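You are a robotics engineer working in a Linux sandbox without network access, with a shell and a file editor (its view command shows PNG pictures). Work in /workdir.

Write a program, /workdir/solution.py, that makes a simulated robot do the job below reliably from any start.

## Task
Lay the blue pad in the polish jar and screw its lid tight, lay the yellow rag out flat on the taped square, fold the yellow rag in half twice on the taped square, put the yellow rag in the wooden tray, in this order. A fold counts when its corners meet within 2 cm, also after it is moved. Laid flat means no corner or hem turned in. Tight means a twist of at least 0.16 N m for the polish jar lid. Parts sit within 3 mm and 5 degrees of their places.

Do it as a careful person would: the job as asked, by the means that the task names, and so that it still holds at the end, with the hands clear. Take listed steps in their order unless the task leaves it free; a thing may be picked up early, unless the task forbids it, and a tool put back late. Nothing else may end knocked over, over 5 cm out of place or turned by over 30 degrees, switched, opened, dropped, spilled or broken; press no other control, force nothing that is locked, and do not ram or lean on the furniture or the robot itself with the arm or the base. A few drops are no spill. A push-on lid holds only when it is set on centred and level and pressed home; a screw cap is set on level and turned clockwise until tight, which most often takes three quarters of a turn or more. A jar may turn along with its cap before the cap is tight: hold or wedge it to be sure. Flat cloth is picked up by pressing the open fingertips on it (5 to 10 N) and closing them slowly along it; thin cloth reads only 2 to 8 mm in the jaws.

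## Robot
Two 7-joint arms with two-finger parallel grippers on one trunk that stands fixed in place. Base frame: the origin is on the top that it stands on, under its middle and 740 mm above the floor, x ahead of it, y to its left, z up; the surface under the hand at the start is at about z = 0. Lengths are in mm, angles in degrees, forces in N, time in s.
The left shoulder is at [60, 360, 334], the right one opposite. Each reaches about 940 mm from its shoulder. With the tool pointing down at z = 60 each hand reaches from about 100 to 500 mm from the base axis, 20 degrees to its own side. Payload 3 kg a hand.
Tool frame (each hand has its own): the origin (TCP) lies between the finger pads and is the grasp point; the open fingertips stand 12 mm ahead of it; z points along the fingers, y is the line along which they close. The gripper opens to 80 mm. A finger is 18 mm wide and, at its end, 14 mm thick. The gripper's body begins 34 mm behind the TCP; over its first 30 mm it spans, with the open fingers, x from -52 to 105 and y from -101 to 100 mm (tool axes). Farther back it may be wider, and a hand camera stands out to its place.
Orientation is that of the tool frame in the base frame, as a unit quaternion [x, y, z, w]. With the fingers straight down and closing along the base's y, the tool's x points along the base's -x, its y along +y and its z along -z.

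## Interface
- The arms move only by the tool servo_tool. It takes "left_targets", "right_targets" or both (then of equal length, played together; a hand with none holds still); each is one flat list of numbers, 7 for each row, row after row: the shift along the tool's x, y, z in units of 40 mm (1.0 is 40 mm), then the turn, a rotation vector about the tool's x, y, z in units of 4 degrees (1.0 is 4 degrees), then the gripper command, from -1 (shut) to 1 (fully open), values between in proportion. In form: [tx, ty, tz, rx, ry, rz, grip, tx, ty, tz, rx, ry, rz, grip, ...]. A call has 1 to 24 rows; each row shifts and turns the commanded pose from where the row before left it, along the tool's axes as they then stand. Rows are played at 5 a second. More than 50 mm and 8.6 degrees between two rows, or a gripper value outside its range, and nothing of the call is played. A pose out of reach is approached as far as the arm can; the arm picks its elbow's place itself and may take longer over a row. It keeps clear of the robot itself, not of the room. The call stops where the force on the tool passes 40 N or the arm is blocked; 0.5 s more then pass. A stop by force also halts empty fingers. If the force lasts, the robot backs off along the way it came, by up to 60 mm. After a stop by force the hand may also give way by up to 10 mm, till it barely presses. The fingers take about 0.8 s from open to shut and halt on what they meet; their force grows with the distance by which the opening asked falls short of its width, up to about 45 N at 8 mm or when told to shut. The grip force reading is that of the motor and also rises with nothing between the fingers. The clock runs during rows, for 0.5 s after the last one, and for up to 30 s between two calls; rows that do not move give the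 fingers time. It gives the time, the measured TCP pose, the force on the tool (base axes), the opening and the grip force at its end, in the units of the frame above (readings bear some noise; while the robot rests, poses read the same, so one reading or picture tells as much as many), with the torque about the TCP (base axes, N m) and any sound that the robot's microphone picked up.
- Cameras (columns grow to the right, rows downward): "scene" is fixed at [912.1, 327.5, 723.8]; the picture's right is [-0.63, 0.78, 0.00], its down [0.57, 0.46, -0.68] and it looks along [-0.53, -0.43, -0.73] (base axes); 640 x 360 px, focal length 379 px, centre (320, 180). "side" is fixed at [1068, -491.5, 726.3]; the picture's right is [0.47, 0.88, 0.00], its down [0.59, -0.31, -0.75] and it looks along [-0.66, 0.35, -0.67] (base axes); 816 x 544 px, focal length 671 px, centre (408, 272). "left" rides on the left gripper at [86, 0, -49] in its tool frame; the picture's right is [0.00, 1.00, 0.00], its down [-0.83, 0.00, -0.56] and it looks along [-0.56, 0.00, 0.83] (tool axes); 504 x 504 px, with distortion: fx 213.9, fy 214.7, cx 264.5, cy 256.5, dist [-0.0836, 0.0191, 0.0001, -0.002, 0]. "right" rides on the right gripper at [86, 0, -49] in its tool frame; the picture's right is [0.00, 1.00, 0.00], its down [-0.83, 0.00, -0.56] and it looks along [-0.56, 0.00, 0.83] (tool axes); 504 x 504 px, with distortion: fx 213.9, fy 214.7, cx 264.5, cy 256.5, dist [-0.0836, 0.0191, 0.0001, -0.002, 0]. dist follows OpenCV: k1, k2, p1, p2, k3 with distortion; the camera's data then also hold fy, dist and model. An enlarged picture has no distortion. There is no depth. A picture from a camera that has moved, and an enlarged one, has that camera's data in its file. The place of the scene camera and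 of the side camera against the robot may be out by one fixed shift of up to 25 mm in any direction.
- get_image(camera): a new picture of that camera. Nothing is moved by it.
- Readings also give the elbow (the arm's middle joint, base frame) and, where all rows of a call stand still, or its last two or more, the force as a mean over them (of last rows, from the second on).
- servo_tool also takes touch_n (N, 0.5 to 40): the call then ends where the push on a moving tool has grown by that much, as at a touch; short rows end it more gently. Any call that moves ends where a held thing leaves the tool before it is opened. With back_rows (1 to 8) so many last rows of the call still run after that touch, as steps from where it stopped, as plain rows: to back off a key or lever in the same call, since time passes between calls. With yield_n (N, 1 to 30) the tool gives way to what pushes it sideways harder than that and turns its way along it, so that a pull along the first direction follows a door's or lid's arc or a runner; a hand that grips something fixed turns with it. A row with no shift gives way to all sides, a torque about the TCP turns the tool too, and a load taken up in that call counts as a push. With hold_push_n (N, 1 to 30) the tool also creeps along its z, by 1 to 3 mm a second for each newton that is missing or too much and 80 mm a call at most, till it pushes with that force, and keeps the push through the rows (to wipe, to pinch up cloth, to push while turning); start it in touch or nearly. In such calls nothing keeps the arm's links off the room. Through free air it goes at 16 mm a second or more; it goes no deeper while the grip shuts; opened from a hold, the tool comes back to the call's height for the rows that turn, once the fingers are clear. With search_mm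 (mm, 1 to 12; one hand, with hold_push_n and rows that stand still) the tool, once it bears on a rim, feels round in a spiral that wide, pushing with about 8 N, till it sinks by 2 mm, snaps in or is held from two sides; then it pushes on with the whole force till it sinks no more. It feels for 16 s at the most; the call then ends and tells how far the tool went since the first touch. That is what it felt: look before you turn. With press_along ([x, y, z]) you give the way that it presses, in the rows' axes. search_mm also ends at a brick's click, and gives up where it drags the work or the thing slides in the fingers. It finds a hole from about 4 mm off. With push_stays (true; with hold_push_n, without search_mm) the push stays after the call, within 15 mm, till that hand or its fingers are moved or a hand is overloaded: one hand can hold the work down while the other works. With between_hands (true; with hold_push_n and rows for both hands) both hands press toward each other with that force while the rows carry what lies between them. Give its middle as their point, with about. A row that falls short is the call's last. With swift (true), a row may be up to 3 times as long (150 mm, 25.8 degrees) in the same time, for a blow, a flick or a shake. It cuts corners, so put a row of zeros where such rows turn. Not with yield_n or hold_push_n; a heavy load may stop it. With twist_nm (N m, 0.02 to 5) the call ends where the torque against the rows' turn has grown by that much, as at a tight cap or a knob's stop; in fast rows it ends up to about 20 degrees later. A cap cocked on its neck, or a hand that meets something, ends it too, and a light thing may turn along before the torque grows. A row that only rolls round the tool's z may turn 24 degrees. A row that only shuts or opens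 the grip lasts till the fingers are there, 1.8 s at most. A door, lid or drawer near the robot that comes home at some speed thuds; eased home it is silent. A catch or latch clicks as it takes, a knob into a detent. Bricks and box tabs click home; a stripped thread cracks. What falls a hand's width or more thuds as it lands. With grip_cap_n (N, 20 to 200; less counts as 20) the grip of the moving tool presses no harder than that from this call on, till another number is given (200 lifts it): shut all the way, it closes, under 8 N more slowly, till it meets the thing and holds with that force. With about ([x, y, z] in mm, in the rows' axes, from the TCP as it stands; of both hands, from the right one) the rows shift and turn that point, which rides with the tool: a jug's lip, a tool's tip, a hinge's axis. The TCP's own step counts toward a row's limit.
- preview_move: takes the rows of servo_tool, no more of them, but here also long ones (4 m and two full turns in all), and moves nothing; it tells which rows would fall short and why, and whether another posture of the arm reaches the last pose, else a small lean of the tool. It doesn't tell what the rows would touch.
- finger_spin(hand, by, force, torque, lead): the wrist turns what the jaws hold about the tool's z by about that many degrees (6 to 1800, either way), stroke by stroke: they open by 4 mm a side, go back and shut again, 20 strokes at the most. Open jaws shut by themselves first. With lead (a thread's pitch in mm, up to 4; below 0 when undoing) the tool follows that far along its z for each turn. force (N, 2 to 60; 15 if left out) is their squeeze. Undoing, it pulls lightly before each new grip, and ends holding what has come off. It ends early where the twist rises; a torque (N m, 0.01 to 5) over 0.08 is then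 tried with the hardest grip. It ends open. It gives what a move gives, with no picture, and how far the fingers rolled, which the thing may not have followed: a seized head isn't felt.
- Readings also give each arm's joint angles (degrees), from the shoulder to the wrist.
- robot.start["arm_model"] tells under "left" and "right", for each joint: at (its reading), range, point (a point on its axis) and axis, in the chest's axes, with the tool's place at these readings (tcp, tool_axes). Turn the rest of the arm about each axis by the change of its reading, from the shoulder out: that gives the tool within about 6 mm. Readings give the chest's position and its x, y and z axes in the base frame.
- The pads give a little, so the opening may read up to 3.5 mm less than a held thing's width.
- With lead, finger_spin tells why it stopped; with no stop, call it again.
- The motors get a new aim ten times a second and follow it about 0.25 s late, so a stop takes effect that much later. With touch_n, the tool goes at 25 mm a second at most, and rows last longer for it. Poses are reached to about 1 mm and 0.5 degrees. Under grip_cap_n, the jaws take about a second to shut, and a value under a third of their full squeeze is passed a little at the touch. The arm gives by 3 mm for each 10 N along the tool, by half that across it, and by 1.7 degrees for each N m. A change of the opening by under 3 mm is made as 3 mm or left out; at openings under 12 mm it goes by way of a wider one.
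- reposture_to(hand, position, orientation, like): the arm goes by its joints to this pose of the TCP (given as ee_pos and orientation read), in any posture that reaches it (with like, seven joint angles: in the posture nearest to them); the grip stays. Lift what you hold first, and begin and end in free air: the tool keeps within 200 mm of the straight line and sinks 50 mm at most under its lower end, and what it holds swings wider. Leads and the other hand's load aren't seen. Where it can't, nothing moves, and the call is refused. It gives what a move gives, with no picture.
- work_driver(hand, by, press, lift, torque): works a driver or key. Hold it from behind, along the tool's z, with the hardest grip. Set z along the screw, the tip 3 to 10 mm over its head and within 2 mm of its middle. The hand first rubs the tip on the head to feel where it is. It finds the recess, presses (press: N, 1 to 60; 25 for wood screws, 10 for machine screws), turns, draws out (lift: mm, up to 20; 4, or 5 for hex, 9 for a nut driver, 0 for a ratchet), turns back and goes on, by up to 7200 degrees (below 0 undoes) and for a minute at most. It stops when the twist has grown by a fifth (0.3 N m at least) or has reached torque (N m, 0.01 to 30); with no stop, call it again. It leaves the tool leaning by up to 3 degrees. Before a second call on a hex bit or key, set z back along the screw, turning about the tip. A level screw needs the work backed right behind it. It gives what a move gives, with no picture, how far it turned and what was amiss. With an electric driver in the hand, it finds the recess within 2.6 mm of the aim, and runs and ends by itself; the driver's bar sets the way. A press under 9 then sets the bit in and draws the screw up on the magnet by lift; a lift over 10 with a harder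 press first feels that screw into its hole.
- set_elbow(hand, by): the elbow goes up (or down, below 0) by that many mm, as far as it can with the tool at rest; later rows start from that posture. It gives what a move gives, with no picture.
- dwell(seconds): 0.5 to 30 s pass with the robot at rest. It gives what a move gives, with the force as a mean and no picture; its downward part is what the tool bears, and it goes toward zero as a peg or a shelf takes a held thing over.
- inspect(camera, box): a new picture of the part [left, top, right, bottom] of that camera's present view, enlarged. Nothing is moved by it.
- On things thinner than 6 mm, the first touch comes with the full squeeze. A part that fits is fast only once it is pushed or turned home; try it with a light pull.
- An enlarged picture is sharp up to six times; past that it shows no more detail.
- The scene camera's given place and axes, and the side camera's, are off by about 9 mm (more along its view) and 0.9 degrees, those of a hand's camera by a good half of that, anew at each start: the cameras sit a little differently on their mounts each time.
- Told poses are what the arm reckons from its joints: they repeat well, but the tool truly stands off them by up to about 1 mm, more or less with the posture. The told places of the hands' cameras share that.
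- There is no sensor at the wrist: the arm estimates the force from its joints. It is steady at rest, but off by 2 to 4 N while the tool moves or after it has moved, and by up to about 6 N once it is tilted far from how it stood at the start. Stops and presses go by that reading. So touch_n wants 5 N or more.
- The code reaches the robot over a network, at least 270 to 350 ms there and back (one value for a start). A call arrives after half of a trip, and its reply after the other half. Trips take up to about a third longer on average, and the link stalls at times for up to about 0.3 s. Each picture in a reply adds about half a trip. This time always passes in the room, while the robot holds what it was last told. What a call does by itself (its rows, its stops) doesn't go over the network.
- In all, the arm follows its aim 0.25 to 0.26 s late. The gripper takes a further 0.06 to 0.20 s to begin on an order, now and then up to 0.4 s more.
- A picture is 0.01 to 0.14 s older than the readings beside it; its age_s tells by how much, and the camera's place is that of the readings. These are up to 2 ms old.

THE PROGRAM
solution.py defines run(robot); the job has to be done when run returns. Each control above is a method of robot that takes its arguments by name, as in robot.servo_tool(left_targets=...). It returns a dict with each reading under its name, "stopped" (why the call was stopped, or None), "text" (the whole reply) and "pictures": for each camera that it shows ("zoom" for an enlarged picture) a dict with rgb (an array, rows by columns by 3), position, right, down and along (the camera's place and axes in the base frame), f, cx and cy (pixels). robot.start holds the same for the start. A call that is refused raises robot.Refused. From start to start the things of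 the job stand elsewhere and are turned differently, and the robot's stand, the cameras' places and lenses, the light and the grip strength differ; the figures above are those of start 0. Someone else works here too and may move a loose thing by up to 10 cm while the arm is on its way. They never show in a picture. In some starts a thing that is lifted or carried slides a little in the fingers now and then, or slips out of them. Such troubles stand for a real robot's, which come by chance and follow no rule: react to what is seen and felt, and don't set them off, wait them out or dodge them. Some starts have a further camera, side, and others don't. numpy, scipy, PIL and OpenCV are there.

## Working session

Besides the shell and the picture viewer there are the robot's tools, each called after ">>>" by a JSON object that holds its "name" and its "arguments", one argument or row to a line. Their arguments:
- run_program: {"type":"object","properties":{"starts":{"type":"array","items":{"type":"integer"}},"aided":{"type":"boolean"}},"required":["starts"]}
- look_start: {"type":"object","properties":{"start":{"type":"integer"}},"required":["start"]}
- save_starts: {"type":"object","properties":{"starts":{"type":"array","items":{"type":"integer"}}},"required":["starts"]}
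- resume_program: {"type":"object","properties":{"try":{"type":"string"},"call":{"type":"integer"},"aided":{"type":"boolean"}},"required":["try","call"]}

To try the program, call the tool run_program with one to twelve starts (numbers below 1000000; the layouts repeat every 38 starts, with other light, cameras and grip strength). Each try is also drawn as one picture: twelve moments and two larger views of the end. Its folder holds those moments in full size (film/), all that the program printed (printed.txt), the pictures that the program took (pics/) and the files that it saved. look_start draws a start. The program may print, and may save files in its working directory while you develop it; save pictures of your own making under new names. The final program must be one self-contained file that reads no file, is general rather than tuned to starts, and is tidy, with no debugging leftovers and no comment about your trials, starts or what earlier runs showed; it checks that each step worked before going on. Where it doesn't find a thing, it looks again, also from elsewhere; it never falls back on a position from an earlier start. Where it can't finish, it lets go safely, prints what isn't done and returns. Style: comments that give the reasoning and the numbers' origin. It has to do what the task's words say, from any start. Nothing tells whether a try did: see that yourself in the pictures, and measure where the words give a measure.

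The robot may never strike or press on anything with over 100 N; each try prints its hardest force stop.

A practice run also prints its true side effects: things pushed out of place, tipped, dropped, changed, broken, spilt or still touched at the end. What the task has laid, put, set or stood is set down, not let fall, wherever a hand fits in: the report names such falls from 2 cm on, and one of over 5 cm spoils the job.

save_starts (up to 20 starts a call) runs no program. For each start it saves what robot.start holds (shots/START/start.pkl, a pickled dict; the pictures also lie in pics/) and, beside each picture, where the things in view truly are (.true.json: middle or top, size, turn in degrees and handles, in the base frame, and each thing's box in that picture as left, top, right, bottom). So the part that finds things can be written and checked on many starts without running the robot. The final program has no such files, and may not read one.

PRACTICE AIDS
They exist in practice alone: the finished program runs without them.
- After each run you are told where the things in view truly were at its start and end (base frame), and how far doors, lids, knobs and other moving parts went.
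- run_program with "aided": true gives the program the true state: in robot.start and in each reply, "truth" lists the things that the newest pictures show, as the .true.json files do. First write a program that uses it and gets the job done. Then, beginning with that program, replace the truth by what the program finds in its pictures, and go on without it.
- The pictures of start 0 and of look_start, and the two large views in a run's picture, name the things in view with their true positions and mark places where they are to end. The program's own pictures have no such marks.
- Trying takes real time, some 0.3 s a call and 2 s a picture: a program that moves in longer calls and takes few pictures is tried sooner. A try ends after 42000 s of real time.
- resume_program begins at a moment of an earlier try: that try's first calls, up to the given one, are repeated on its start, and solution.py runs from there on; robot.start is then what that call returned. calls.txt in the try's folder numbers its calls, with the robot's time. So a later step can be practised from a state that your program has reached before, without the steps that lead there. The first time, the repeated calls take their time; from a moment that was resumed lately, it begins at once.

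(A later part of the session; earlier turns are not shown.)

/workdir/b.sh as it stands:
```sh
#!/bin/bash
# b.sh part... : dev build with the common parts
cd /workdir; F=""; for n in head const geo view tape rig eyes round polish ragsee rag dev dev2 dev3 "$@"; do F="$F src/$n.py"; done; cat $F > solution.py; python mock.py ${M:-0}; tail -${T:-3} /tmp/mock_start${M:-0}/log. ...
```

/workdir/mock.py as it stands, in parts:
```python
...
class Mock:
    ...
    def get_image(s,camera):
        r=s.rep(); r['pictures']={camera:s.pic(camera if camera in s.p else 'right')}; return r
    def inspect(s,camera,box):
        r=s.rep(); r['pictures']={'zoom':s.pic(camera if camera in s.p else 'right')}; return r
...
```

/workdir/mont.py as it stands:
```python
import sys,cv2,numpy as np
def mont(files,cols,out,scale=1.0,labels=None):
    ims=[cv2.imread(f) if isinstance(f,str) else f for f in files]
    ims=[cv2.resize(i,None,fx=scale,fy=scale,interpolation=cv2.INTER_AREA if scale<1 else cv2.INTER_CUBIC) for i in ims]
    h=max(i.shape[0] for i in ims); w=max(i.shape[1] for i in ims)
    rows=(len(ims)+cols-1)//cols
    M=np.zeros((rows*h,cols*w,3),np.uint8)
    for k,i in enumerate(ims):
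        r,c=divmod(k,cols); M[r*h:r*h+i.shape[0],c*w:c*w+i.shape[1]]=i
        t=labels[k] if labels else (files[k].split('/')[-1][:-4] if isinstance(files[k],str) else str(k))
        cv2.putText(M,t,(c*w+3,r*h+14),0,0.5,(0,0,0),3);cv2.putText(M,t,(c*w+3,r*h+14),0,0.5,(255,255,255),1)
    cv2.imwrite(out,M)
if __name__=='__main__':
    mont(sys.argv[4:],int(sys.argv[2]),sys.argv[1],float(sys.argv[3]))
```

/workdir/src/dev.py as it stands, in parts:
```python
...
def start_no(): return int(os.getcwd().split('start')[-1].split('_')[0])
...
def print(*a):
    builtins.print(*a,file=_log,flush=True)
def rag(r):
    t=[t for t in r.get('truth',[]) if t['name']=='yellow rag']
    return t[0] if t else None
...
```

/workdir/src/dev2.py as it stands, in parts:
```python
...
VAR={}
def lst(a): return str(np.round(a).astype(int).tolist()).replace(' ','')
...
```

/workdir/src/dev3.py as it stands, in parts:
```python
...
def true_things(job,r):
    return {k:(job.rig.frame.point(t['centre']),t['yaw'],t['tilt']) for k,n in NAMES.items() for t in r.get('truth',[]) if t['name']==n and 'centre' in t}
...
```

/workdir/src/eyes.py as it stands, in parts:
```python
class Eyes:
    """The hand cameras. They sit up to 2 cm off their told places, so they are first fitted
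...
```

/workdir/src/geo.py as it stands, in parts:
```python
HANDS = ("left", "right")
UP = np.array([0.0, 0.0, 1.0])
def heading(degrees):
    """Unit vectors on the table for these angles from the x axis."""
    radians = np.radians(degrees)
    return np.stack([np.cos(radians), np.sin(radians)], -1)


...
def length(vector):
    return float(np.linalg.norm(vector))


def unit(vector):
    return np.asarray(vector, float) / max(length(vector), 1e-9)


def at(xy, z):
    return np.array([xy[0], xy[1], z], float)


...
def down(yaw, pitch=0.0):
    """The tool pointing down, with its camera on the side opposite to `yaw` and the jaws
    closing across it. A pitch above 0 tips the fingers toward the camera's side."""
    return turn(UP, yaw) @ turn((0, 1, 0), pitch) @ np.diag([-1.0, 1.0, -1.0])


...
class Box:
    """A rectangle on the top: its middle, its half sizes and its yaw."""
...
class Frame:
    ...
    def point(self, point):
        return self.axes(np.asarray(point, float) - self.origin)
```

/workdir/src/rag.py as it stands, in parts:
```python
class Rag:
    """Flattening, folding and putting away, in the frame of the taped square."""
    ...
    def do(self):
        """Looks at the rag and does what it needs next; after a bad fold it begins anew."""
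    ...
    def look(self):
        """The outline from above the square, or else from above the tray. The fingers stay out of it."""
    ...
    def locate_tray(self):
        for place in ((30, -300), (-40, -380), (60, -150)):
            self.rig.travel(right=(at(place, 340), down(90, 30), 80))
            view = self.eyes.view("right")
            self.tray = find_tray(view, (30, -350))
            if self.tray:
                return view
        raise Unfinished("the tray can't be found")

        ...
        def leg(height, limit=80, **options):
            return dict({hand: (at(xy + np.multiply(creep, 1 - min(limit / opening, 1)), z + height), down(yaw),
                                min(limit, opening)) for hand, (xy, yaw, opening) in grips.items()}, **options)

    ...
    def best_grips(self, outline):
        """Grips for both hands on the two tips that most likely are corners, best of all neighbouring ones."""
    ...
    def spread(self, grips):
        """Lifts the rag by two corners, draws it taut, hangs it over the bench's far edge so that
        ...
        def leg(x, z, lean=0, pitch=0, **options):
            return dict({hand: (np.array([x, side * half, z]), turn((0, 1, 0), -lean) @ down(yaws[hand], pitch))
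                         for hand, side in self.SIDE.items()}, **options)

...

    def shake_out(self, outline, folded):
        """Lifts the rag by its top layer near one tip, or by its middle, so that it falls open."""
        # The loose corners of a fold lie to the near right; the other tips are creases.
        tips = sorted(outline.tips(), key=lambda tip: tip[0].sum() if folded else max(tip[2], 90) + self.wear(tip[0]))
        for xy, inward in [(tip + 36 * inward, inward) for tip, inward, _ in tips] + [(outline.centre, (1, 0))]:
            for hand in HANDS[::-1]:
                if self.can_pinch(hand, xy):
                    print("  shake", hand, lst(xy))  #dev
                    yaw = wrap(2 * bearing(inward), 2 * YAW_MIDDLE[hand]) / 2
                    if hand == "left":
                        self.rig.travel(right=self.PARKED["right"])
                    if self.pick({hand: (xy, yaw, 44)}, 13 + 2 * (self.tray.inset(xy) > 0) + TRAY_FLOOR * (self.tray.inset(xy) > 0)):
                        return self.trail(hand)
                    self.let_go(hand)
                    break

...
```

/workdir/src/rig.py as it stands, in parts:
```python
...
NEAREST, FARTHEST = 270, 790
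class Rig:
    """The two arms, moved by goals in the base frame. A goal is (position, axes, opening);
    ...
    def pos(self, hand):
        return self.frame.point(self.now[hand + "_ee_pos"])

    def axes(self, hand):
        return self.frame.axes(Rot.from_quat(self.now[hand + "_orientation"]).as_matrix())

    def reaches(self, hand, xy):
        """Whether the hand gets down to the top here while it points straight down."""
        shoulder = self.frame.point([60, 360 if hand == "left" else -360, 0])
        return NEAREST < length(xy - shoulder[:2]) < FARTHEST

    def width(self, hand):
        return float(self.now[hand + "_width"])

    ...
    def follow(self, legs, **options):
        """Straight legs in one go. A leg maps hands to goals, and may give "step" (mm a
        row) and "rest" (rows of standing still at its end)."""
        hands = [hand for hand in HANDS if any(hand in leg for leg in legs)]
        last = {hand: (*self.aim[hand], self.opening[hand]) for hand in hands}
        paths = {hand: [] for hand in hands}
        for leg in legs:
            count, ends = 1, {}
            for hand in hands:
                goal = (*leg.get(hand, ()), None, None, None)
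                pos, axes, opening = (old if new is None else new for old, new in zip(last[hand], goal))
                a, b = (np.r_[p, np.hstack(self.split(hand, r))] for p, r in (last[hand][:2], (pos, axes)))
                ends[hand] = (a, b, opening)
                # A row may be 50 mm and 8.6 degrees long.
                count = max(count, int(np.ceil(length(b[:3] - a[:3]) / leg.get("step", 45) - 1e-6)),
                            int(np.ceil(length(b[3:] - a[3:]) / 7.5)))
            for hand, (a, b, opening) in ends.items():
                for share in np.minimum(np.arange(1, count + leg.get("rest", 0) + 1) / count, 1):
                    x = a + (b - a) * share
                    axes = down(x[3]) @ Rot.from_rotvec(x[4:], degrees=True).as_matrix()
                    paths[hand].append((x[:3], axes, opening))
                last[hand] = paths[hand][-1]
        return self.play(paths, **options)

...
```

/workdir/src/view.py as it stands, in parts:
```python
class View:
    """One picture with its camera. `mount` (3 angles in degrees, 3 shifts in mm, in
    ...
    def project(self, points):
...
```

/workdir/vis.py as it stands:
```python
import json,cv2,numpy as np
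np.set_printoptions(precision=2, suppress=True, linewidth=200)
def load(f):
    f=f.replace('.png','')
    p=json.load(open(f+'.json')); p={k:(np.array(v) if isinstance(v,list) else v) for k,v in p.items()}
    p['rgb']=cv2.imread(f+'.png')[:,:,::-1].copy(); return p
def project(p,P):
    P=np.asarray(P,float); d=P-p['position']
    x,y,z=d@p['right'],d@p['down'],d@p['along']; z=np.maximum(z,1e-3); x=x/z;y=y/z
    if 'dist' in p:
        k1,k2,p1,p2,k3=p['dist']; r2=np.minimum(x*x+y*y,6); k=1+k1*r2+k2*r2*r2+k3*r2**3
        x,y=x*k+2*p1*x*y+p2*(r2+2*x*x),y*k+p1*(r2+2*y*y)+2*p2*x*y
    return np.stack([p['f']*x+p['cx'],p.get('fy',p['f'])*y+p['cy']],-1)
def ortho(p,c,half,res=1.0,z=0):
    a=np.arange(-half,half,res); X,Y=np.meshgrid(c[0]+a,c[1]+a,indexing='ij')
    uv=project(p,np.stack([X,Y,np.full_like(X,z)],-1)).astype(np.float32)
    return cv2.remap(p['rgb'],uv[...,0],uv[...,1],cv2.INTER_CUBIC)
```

View /tmp/a.png

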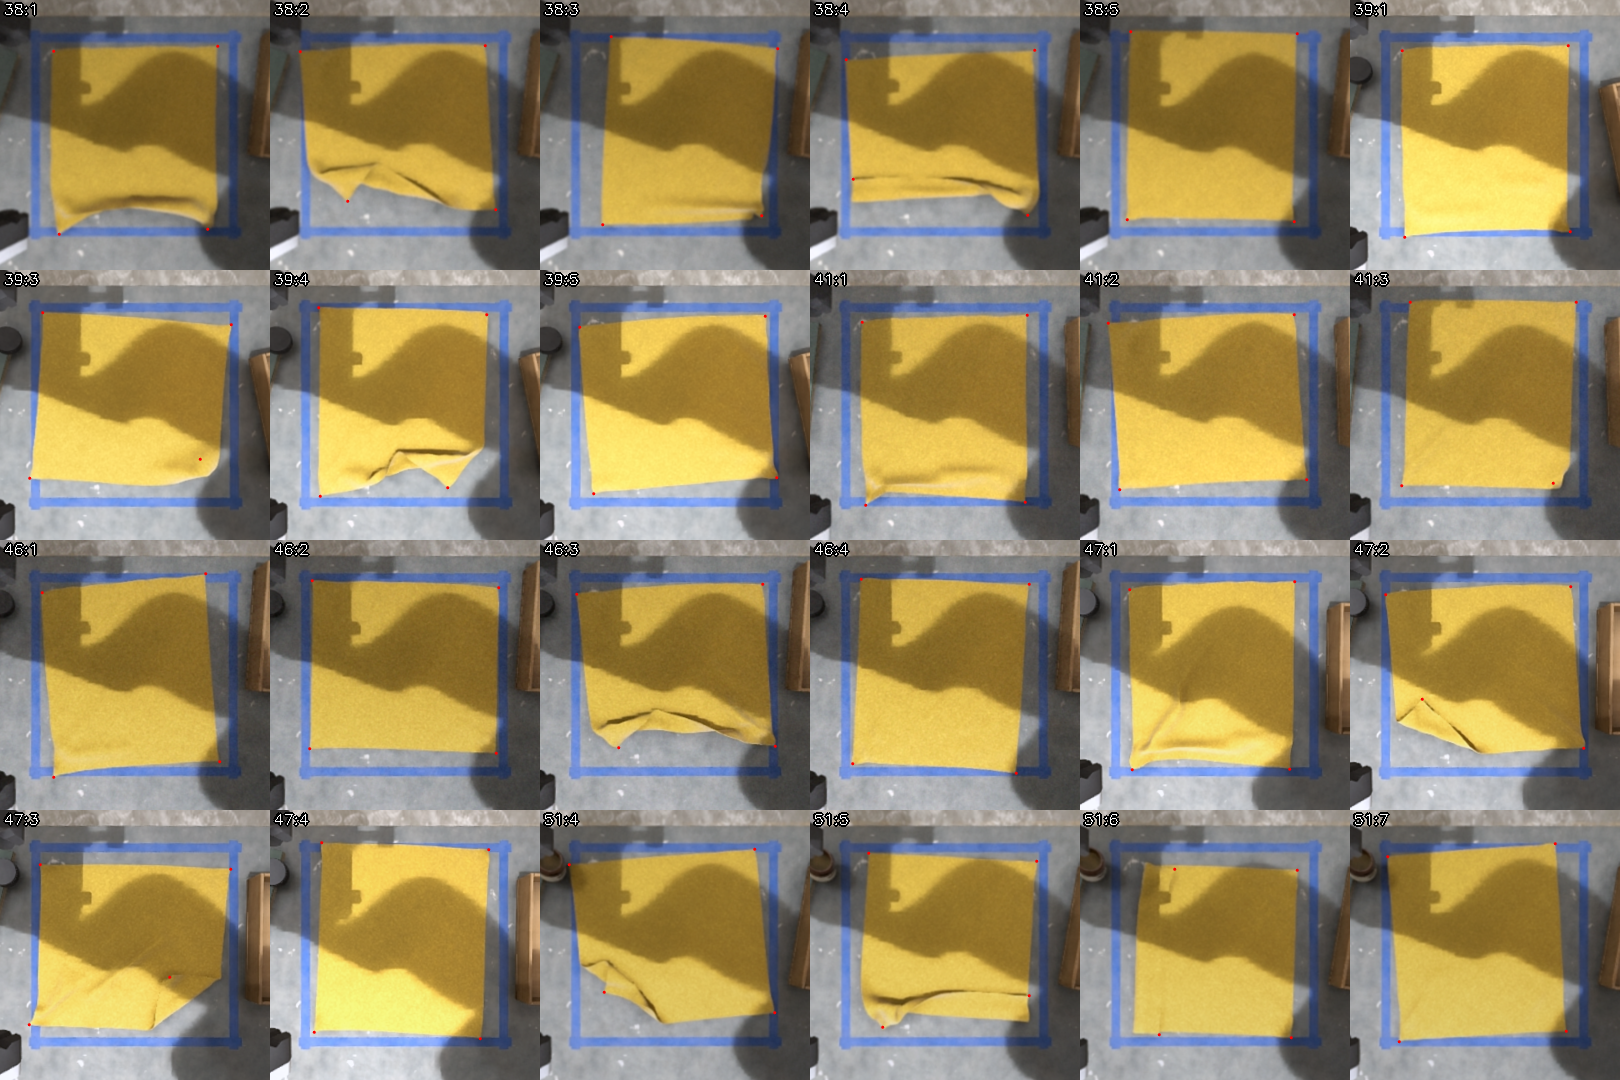

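```bash
cd /workdir; for f in m17 m18 m19 m20 m21 m22 m23 m24 m25 m26 m27; do echo "== $f"; grep -hE "VAR.update|^ +[a-z0-9]+=|\[dict" src/$f.py | cut -c1-260; done; ls old; ls runs | sed 's/_start.*//' | uniq | tr '\n' ' '; ls runs/039_start38 runs/039_start38/film | head -60 | tr '\n' ' '
```

```text
== m17
    u=unit(C[0]+C[1]-C[2]-C[3]); v=np.array([-u[1],u[0]]); a=bearing(v); bot=(C[1]+C[2])/2; bot=bot+u*((C.mean(0)-bot)@u)
    cre=bot+v*ci; hem=bot+v*14
    go(g,[dict(right=(at(hem-v*60,130),down(a),wh),left=(at(cre+v*60,130),down(a+180),wc))]); g.move(right=(at(hem,60),),left=(at(cre,60),))
    q=length(cre-hem); pl=P['left'][0]
    back=q-np.sqrt(q*q-h*h); hem=hem+v*back
    g.follow([dict(left=(pl+[0,0,h],),right=(at(hem,60),),step=8,rest=1)]); g.robot.get_image(camera='right')
    pr=P['right'][0]; dz=(wh-wc)/2
    g.follow([dict(right=(pr+at(-v*back*.8,40),),left=(pl+[0,0,max(h,40)],),step=12,rest=1)]); g.robot.get_image(camera='right')
    hf=q/2; m=np.array([570,-110.])
    g.follow([dict(right=(pr+at(-v*back,190-dz),),left=(pl+[0,0,190],),step=25),dict(right=(at([440,-110-hf],215-dz),down(90)),left=(at([440,-110+hf],215),down(-90)),step=25)])
    dzr=max(-dz,0); dzl=max(dz,0)
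    g=Rig(robot); s=start_no(); import time; t0=time.time()
== m18
    g=Rig(robot); s=start_no()
    k=[0,1,2,3,4,5,6,7,8,10,13,14].index(s); wh=(42,62,80)[k%3]; h=(15,32)[k//3%2]; flip=k//6
== m19
    g=Rig(robot); s=start_no()
    k=[0,1,2,3,4,5,6,7,8,10,13,14].index(s); h=(15,30)[k%2]; wh=(70,74)[k//2%2]; tv=k//4
== m20
    g=Rig(robot); s=start_no(); a={0:-55,1:-65,2:-75,3:-90}[s]; way=heading(a); side=heading(a+90); end=np.array([510,-220.]); hf=69
    print(a,g.follow([dict(right=(at([480,-230],190),down(90),0),left=(at([480,-90],190),down(-90),0))]))
== m21
    g=Rig(robot); s=start_no()
    k=[0,1,2,3,4,5,6,7,8,10,13,14].index(s); h,d=[(20,30),(20,60),(45,30),(45,60),(30,100),(70,60)][k%6]; zc=(20,28)[k//6]
== m22
    g=Rig(robot); s=start_no()
    k=[0,1,2,3,4,5,6,7,8,10,13,14].index(s); V=k%3; mode=k//3
        u=np.array([1.,0])
== m23
    g=Rig(robot); s=start_no()
    k=[0,1,2,3,4,5,6,7,8,10,13,14].index(s); V=k%3; ci=(153,159)[k//3%2]; slide=k%2; ins=(36,48)[k//6]; zt=(70,100)[k//2%2]
    t=fold2d(g,C,42,ci,30,*[(8,44,30,0),(8,44,16,1),(14,80,0,1)][V])
== m24
    g=Rig(robot); s=start_no()
    k=[0,1,2,3,4,5,6,7,8,10,13,14].index(s); V=k%3; inset=(9,13)[k//3%2]; ins=(40,48)[k//6]; zt=(70,100)[k%2]
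    t=fold2e(g,C,inset,-2.5)
== m25
    g=Rig(robot); s=start_no()
    k=[0,1,2,3,4,5,6,7,8,10,13,14].index(s); V=k%4; w1=(48,56)[k//6]; sh=(0,-3,3)[k%3]; wc=(48,56)[k//2%2]; bias=(0,3,-3)[k//4]
    u=unit(C[0]+C[1]-C[2]-C[3])
    t=fold2e(g,C,9,bias+((C[0]+C[3]-C[1]-C[2])@u)/4,wc=wc)
== m26
    k=STARTS.index(start_no())
    VAR.update(zr=(28,45,60)[k%3],slack=(2,6)[k//6],w1=(56,52)[k%2],inset=(9,7)[k//2%2],pull=(32,36)[k//3%2],ins=(28,33)[k//4%2],zt=80)
    g=Rig(robot); e=Eyes(g); r=Rag(g,e)
        err=np.abs(o.sides-[376,332,376,332])
        o=r.look()
== m27
    k=STARTS.index(start_no())
    VAR.update(squeeze=(27,24)[k%2],off=(0,0,2)[k%3],push=(20,28)[k//2%2])
    g=Rig(robot); e=Eyes(g); p=Polish(g,e)
        t=p.examine(kind,p.places[kind][0])
        tt=true_things(p,e.reply).get(kind.name)
    jar=find(JAR)
    jar=p.put_lid(find(LID),jar)
src36
src37
src_034
003 004 005 006 007 008 009 010 011 012 013 014 015 016 017 018 019 020 021 022 023 024 025 026 027 028 029 030 031 032 033 034 035 036 037 038 039 runs/039_start38: calls.txt film film.png log.txt look00_look.pkl look01_look.pkl look02_look.pkl look03_look.pkl look04_look.pkl look05_look.pkl look06_look.pkl look07_look.pkl look08_tray.pkl pics printed.txt solution.py  runs/039_start38/film: 00_0s.png 01_20s.png 02_55s.png 03_75s.png 04_105s.png 05_131s.png 06_171s.png 07_204s.png 08_260s.png 09_308s.png 10_384s.png 11_449s.png 
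```

```bash
cd /workdir; grep -E "cut|grips" runs/039_start39/log.txt | cut -c1-260 | head -24; grep -E "cut|grips|shake" runs/039_start47/log.txt | cut -c1-220 | tail -22 | head -8;  grep -E "cut|grips" runs/039_start49/log.txt | cut -c1-260 | head -6; python - <<'E'
import pickle,glob,numpy as np
f=sorted(glob.glob('shots/*/start.pkl'))[0]; s=pickle.load(open(f,'rb'))
m=s['arm_model']['right']
print(m.keys() if isinstance(m,dict) else type(m))
print(m)
E
```

```text
  grips [3,94,-170] [-138,-77,52]
    cut 44 stopped in row 17 (right hand): the force on the tool passed its limit at 40 N (the readings are from after the stop); the commanded pose is now the m [39,38,5,116,-6,26,-122] [26,18,-4,165,-19,-4,-10]
  grips [-183,-158,49] [169,-158,137]
    cut 85 reach left hand out of reach, approached as far as the arm can: row 15 (row 15: the arm would meet the other arm; short by 14.0 mm and 2.0 degrees) [65,40,5,94,-4,47,118]
    cut 86 reach left hand out of reach, approached as far as the arm can: row 1 (row 1: the arm would meet the other arm; short by 34.0 mm and 0.0 degrees) [65,40,5,94,-4,47,118]
    cut 94 reach left hand out of reach, approached as far as the arm can: row 13 (row 13: the arm would meet the other arm; short by 15.0 mm and 1.0 degrees) [66,40,3,93,-3,47,119]
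    cut 97 reach left hand out of reach, approached as far as the arm can: row 7 (row 7: the arm would meet the other arm; short by 45.0 mm and 0.0 degrees) [67,39,2,93,-2,48,118] [-16,22,23,118,-13,43,-122]
  grips [159,154,-131] [-192,149,-36]
  grips [173,174,-137] [-137,198,-57]
  grips [183,159,-137] [-170,160,-39]
  grips [-166,154,-31] [-136,-193,61]
    cut 251 reach right hand out of reach, approached as far as the arm can: row 2 (row 2: the arm would meet the robot's body; short by 14.0 mm and 0.0 degrees) [34,16,16,149,-17,16,35] [72,-5,-78,174,-34,9,-32]
    cut 252 reach right hand out of reach, approached as far as the arm can: row 1 (row 1: the arm would meet the robot's body; short by 16.0 mm and 0.0 degrees) [36,19,14,148,-19,14,36] [72,-5,-78,174,-34,9,-32]
    cut 254 reach right hand out of reach, approached as far as the arm can: row 1 (row 1: the arm would meet the robot's body; short by 16.0 mm and 0.0 degrees) [36,20,13,148,-20,13,37] [72,-5,-78,174,-34,9,-32]
    cut 255 reach right hand out of reach, approached as far as the arm can: row 1 (row 1: the arm would meet the robot's body; short by 16.0 mm and 0.0 degrees) [37,21,12,148,-20,13,37] [72,-5,-78,174,-34,9,-32]
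    cut 258 reach right hand out of reach, approached as far as the arm can: row 1 (row 1: the arm would meet the robot's body; short by 14.0 mm and 0.0 degrees) [34,17,16,148,-17,16,34] [78,-4,-80,174,-28,8,-36]
    cut 259 reach right hand out of reach, approached as far as the arm can: row 1 (row 1: joint 4 at its end (1 is at the shoulder); short by 16.0 mm and 0.0 deg [35,19,14,147,-19,15,35] [78,-4,-80,174,-28,8,-36]
    cut 260 reach right hand out of reach, approached as far as the arm can: row 1 (row 1: joint 4 at its end (1 is at the shoulder); short by 16.0 mm and 0.0 deg [36,21,13,147,-20,14,36] [78,-4,-80,174,-28,8,-36]
    cut 261 reach right hand out of reach, approached as far as the arm can: row 1 (row 1: joint 4 at its end (1 is at the shoulder); short by 15.0 mm and 0.0 deg [37,22,13,146,-20,13,37] [78,-4,-80,174,-28,8,-36]
    cut 264 reach right hand out of reach, approached as far as the arm can: row 1 (row 1: joint 4 at its end (1 is at the shoulder); short by 13.0 mm and 0.0 deg [34,18,15,146,-17,17,34] [91,-2,-91,174,-21,7,-39]
    cut 266 reach right hand out of reach, approached as far as the arm can: row 1 (row 1: joint 4 at its end (1 is at the shoulder); short by 14.0 mm and 0.0 deg [36,20,14,146,-19,16,35] [106,-2,-104,174,-15,6,-43]
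    cut 267 reach right hand out of reach, approached as far as the arm can: row 1 (row 1: the arm would meet the robot's body; short by 15.0 mm and 0.0 degrees) [36,21,13,145,-20,15,36] [107,-2,-105,174,-16,6,-43]
    cut 268 reach right hand out of reach, approached as far as the arm can: row 1 (row 1: the arm would meet the robot's body; short by 15.0 mm and 0.0 degrees) [37,22,12,145,-20,14,36] [108,-2,-105,174,-16,6,-43]
  grips [-166,154,-34] [-136,-193,62]
    cut 285 reach right hand out of reach, approached as far as the arm can: row 1 (row 1: joint 4 at its end (1 is at the shoulder); short by 15.0 mm and 0.0 deg [94,-3,-84,174,-26,7,-14]
    cut 286 reach right hand out of reach, approached as far as the arm can: row 1 (row 1: joint 4 at its end (1 is at the shoulder); short by 15.0 mm and 0.0 deg [94,-3,-84,174,-26,7,-14]
    cut 287 reach right hand out of reach, approached as far as the arm can: row 1 (row 1: joint 4 at its end (1 is at the shoulder); short by 15.0 mm and 0.0 deg [94,-3,-84,174,-26,7,-14]
  shake right [-166,-54]
    cut 294 reach right hand out of reach, approached as far as the arm can: row 1 (row 1: the arm would meet the robot's body; short by 25.0 mm and 0.0 degrees) [72,-24,-65,174,-54,27,28]
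    cut 295 reach right hand out of reach, approached as far as the arm can: row 1 (row 1: the arm would meet the robot's body; short by 16.0 mm and 0.0 degrees) [72,-24,-65,174,-54,27,28]
    cut 296 reach right hand out of reach, approached as far as the arm can: row 1 (row 1: the arm would meet the robot's body; short by 17.0 mm and 0.0 degrees) [72,-24,-65,174,-54,27,28]
    cut 297 reach right hand out of reach, approached as far as the arm can: row 1 (row 1: the arm would meet the robot's body; short by 17.0 mm and 0.0 degrees) [72,-24,-65,174,-54,27,28]
  grips [4,93,-179] [-138,-76,49]
  grips [-173,-162,50] [174,-157,135]
    cut 84 reach left hand out of reach, approached as far as the arm can: row 14 (row 14: the arm would meet the other arm; short by 4.0 mm and 1.0 degrees) [62,34,11,104,-9,44,119]
    cut 93 reach left hand out of reach, approached as far as the arm can: row 11 (row 11: the arm would meet the other arm; short by 6.0 mm and 1.0 degrees) [64,34,7,102,-6,45,119]
    cut 97 reach left hand out of reach, approached as far as the arm can: row 8 (row 8: the arm would meet the other arm; short by 44.0 mm and 0.0 degrees) [68,34,3,102,-2,44,117] [-13,14,20,127,-8,39,-123]
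  grips [159,154,-130] [-190,143,-35]
dict_keys(['at', 'range', 'point', 'axis', 'slides', 'tcp', 'tool_axes'])
{'at': [5.68, -2.56, 4.31, 123.27, 0.23, 59.28, 9.85], 'range': [[-164.0, 164.0], [-99.0, 99.0], [-164.0, 164.0], [6.0, 174.0], [-164.0, 164.0], [-33.0, 179.0], [-209.0, 119.0]], 'point': [[60.0, -360.0, 0.0], [60.0, -360.0, 0.0], [46.0, -361.4, 315.7], [127.1, -347.1, 319.4], [493.8, -282.9, 194.2], [493.8, -282.9, 194.2], [580.5, -267.9, 87.2]], 'axis': [[0.0, 0.0, 1.0], [-0.099, 0.9951, 0.0], [-0.0445, -0.0044, 0.999], [-0.1734, 0.9848, -0.0034], [0.847, 0.1474, -0.5108], [-0.1714, 0.9852, 0.0001], [0.0, 0.0001, -1.0]], 'slides': [False, False, False, False, False, False, False], 'tcp': [580.5, -267.8, -12.8], 'tool_axes': [[-1.0, -0.0004, 0.0], [-0.0004, 1.0, 0.0001], [0.0, 0.0001, -1.0]]}
```

```bash
cd /workdir; cat mock.py; cat devlib.py
```

```text
"""Smoke test: kinematics only, pictures drawn from a fixed plan view."""
import sys,os,pickle,copy,json,numpy as np,cv2
from scipy.spatial.transform import Rotation as Rot
class Refused(Exception): pass
class Mock:
    Refused=Refused
    def __init__(s,n):
        s.start=pickle.load(open(f'/workdir/shots/{n}/start.pkl','rb')); s.t=0; s.calls=0
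        s.truth=json.load(open(f'/workdir/shots/{n}/pics/000_scene.true.json'))['things']; s.start['truth']=s.truth
        for t in s.truth:
            if t['name']=='yellow rag': t['lies_open']=1; t['own_corners']=[[660,-200,1],[660,-195,1],[300,-195,1],[300,-200,1]]
        s.p={h:np.array(s.start[h+'_ee_pos'],float) for h in('left','right')}
        s.R={h:Rot.from_quat(s.start[h+'_orientation']).as_matrix() for h in s.p}; s.w={h:80 for h in s.p}
        M=np.full((1200,1600,3),120,np.uint8); s.M=M
        def box(x0,x1,y0,y1,c): M[x0:x1,y0+800:y1+800]=c
        box(275,685,-349,69,(40,90,200)); box(295,665,-329,49,(120,120,120)); box(313,647,-323,43,(220,200,60))
        for h in s.p: s.start['pictures'][h]=s.pic(h)
    def pic(s,h):
        R=s.R[h]; P=dict(position=s.p[h]+R@[86,0,-49],right=R@[0,1,0],down=R@[-.829,0,-.559],along=R@[-.559,0,.829],f=214.,cx=252.,cy=252.)
        v,u=np.indices((504,504)); d=((u-252)/214)[...,None]*P['right']+((v-252)/214)[...,None]*P['down']+P['along']
        k=-P['position'][2]/np.minimum(d[...,2],-1e-3); X=P['position']+d*k[...,None]
        P['rgb']=cv2.remap(s.M,(X[...,1]+800).astype('f4'),X[...,0].astype('f4'),cv2.INTER_LINEAR,borderValue=(100,100,100)); return P
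    def rep(s,**k):
        s.calls+=1; r=dict(time=s.t,stopped=None,text='',truth=s.truth,pictures={},**k)
        for h in s.p: r.update({h+'_ee_pos':s.p[h].round(1).tolist(),h+'_orientation':Rot.from_matrix(s.R[h]).as_quat().tolist(),h+'_width':max(s.w[h],3),h+'_force':[0,0,0],h+'_moment':[0,0,0],h+'_finger_force':1.,h+'_joint angles':[0]*7})
        return r
    def servo_tool(s,left_targets=None,right_targets=None,**o):
        for h,T in(('left',left_targets),('right',right_targets)):
            if T is None: continue
            T=np.array(T).reshape(-1,7); assert 1<=len(T)<=24; n=len(T)
            for r in T:
                m=3 if o.get('swift') else 1; roll=np.linalg.norm(r[3:5])<1e-6
                assert np.linalg.norm(r[:3])*40<=50*m and np.linalg.norm(r[3:6])*4<=(24 if roll else 8.6*m),r
                s.p[h]=s.p[h]+s.R[h]@r[:3]*40; s.R[h]=s.R[h]@Rot.from_rotvec(r[3:6]*4,degrees=True).as_matrix(); s.w[h]=(r[6]+1)*40
        s.t+=n/5+.8; return s.rep()
    def get_image(s,camera):
        r=s.rep(); r['pictures']={camera:s.pic(camera if camera in s.p else 'right')}; return r
    def inspect(s,camera,box):
        r=s.rep(); r['pictures']={'zoom':s.pic(camera if camera in s.p else 'right')}; return r
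    def reposture_to(s,hand,position,orientation,like=None):
        s.p[hand]=np.array(position,float); s.R[hand]=Rot.from_quat(orientation).as_matrix(); return s.rep()
    def dwell(s,seconds): return s.rep()
    def preview_move(s,**k): return s.rep()
if __name__=='__main__':
    n=int(sys.argv[1]) if len(sys.argv)>1 else 0
    d=f'/tmp/mock_start{n}'; os.makedirs(d,exist_ok=True); os.chdir(d); open('log.txt','w')
    G={}; exec(compile(open('/workdir/solution.py').read(),'solution.py','exec'),G); m=Mock(n); G['run'](m); print('mock ok',m.calls,'calls',round(m.t),'s')
import glob,json,cv2,pickle,numpy as np,sys,time
from scipy.spatial.transform import Rotation as Rot
from scipy.optimize import least_squares
from scipy import ndimage
from vis import load
from mont import mont
np.set_printoptions(precision=2, suppress=True, linewidth=200)
def use(*names):
    import inspect
    G=inspect.stack()[1].frame.f_globals
    for n in names: exec(compile(open(f'/workdir/src/{n}.py').read(),n,'exec'),G)
def truth(s):
    T={}
    for c in ('scene','side','left','right'):
        for t in json.load(open(f'/workdir/shots/{s%38}/pics/000_{c}.true.json'))['things']:
            if 'centre' in t or t['name']=='taped square': T[t['name']]=t
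    return T
```

```bash
cd /workdir; sed -n 14,48p runs/039_start38/calls.txt | cut -c1-150; ls start0/pics; grep -l side runs/039_start*/pics/* 2>/dev/null | head -3; for s in 38 39 40 41 42 45 46 47 49 51 64 70; do echo $s $(ls runs/039_start$s/pics | grep -c side); done
```

```text
14 23.7 s servo_tool
15 24.0 s get_image
16 27.8 s servo_tool
17 28.1 s get_image
18 31.7 s servo_tool
19 36.3 s servo_tool
20 38.3 s servo_tool
21 49.0 s servo_tool
22 50.6 s servo_tool
23 55.2 s servo_tool
24 59.0 s servo_tool
25 64.7 s servo_tool
26 67.1 s servo_tool
27 69.8 s servo_tool
28 73.0 s servo_tool
29 75.3 s reposture_to
30 75.6 s get_image
31 79.4 s servo_tool
32 83.0 s servo_tool
33 84.3 s servo_tool
34 90.2 s servo_tool
35 91.9 s servo_tool
36 96.7 s servo_tool
37 99.5 s servo_tool
38 105.2 s servo_tool
39 107.8 s servo_tool
40 110.6 s servo_tool
41 113.8 s servo_tool
42 114.1 s get_image
43 117.9 s servo_tool
44 121.8 s servo_tool
45 123.8 s servo_tool
46 130.8 s servo_tool
47 132.4 s servo_tool
48 137.2 s servo_tool
000_left.json
000_left.png
000_right.json
000_right.png
000_scene.json
000_scene.png
000_side.json
000_side.png
38 2
39 2
40 2
41 2
42 2
45 2
46 2
47 2
49 2
51 2
64 2
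70 2
```

```bash
cd /workdir; python - <<'E'
import re
s=open('src/rig.py').read()
s=s.replace('''                    paths[hand].append((x[:3], axes, opening))
                last[hand] = paths[hand][-1]''','''                    paths[hand].append((self.within_reach(hand, x[:3], axes), axes, opening))
                last[hand] = (x[:3], axes, opening)''')
s=s.replace('''    def reaches(self, hand, xy):
        """Whether the hand gets down to the top here while it points straight down."""
        shoulder = self.frame.point([60, 360 if hand == "left" else -360, 0])
        return NEAREST < length(xy - shoulder[:2]) < FARTHEST
''','''    def shoulder(self, hand):
        return self.frame.point([60, 360 if hand == "left" else -360, 334])

    def reaches(self, hand, xy):
        """Whether the hand gets down to the top here while it points straight down."""
        return NEAREST < length(xy - self.shoulder(hand)[:2]) < FARTHEST

    def within_reach(self, hand, pos, axes):
        """The position, moved away from the shoulder if the elbow can't fold far enough for it.
        By the arm's model the wrist lies 207 mm behind the TCP and 88 mm off the tool's axis, and
        comes no nearer to the shoulder than 212 mm."""
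        away = pos - 207 * axes[:, 2] - self.shoulder(hand)
        missing = 88 + np.sqrt(max(212 ** 2 - away[2] ** 2, 0)) - length(away[:2])
        return pos + max(missing, 0) * at(unit(away[:2]), 0)
''')
open('src/rig.py','w').write(s)
s=open('src/rag.py').read()
a=s.index('        zr = 66\n'); b=s.index('    def shake_out')
s=s[:a]+'''        snap(self, "hang")  #dev
        zr, pitch, mode = VAR["lay"][self.tries % len(VAR["lay"])]
        end, low = 8 - hanging / 2 + 0.6 * (zr - 15), hanging - 76
        rig.follow([leg(120, 370), leg(270, 370, 25, step=30, rest=2), leg(270, low, 25, step=25, rest=1),
                    leg(160, low - 10, step=25), leg(end + 22, zr + 20, 0, pitch, step=30), leg(end, zr, 0, pitch, step=10)])
        print("  taut", note, "> %.1f %.1f" % (rig.width("left"), rig.width("right")), "lay", zr, pitch, mode)  #dev
        snap(self, "down")  #dev
        self.handled = [rig.aim[hand][0][:2] for hand in HANDS]
        rig.follow([dict({hand: (None, None, 60) for hand in HANDS}, rest=2)])
        snap(self, "open")  #dev
        if mode:
            rig.follow([dict({hand: (rig.aim[hand][0] - at(35 * heading(yaws[hand]), -10),) for hand in HANDS}, step=12)])
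        rig.follow([{hand: (rig.aim[hand][0] + 90 * UP,) for hand in HANDS}])

'''+s[b:]
open('src/rag.py','w').write(s)
E
cat > src/m31.py <<'E'
STARTS=[38,39,40,41,42,45,46,47,49,51,64,70]
def snap(job,tag):
    g=job.rig; r=g.robot; n=len([f for f in os.listdir('.') if f.startswith('snap')]); P=[]
    for h in HANDS: P.append(cv2.resize(np.asarray(r.get_image(camera=h)['pictures'][h]['rgb'],'u1')[130:480,90:440],(350,350)))
    c=(g.pos('left')+g.pos('right'))/2; t=None
    for cam in ('side','scene'):
        if cam not in r.start['pictures']: continue
        v=View(r.start['pictures'][cam],None,g.frame); px=v.project(c-20*UP); w=250*v.focal[0]/length(c-v.pos)
        H,W=v.rgb.shape[:2]; box=[int(x) for x in np.clip([px[0]-w,px[1]-w*.62,px[0]+w,px[1]+w*.62],0,[W-1,H-1]*2)]
        try:
            rep=r.inspect(camera=cam,box=box); t=t or rag(rep); P.append(cv2.resize(np.asarray(rep['pictures']['zoom']['rgb'],'u1'),(560,350),interpolation=cv2.INTER_AREA))
        except Exception as x: print(x)
    cv2.imwrite('snap%02d_%d%s.jpg'%(n,job.tries,tag),np.hstack(P)[...,::-1])
    if t: print('   snap',n,tag,lst(np.array([g.frame.point(c) for c in t['own_corners']])),'top',t['top_z'],'hands',lst(g.pos('left')),lst(g.pos('right')))
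def main(robot):
    k=STARTS.index(start_no()) if start_no() in STARTS else 0
    VAR.update(w0=58,z0=12.8,slack=3,wear=55,again=9,lay=[[(66,28,0)],[(66,28,1)],[(35,28,1)]][k%3],tries=3,tmax=400)
    print('VAR',*['%s=%s'%x for x in VAR.items()])
    g=Rig(robot); e=Eyes(g)
    if 'mock' in os.getcwd(): return mock_run(g,e)
    T=true_things(type('J',(),dict(rig=g)),robot.start); r=Rag(g,e,T['jar'][0])
    try: r.do()
    except Unfinished: r.look()
def mock_run(g,e):
    r=Rag(g,e,at((0,300),63)); r.tries=0; r.tray=Box((30,-350),120,5); globals()['find_tray']=lambda *a:Box((30,-350),120,5)
    o=r.look(); r.spread(r.best_grips(o)); print('END')
E
./b.sh m31
```

```text
mock ok 35 calls 49 s
   snap 1 down [[181,-59,1],[181,-54,1],[-179,-54,1],[-179,-59,1]] top 62.0 hands [-149,209,66] [-149,-209,66]
   snap 2 open [[181,-59,1],[181,-54,1],[-179,-54,1],[-179,-59,1]] top 62.0 hands [-149,209,66] [-149,-209,66]
END
```

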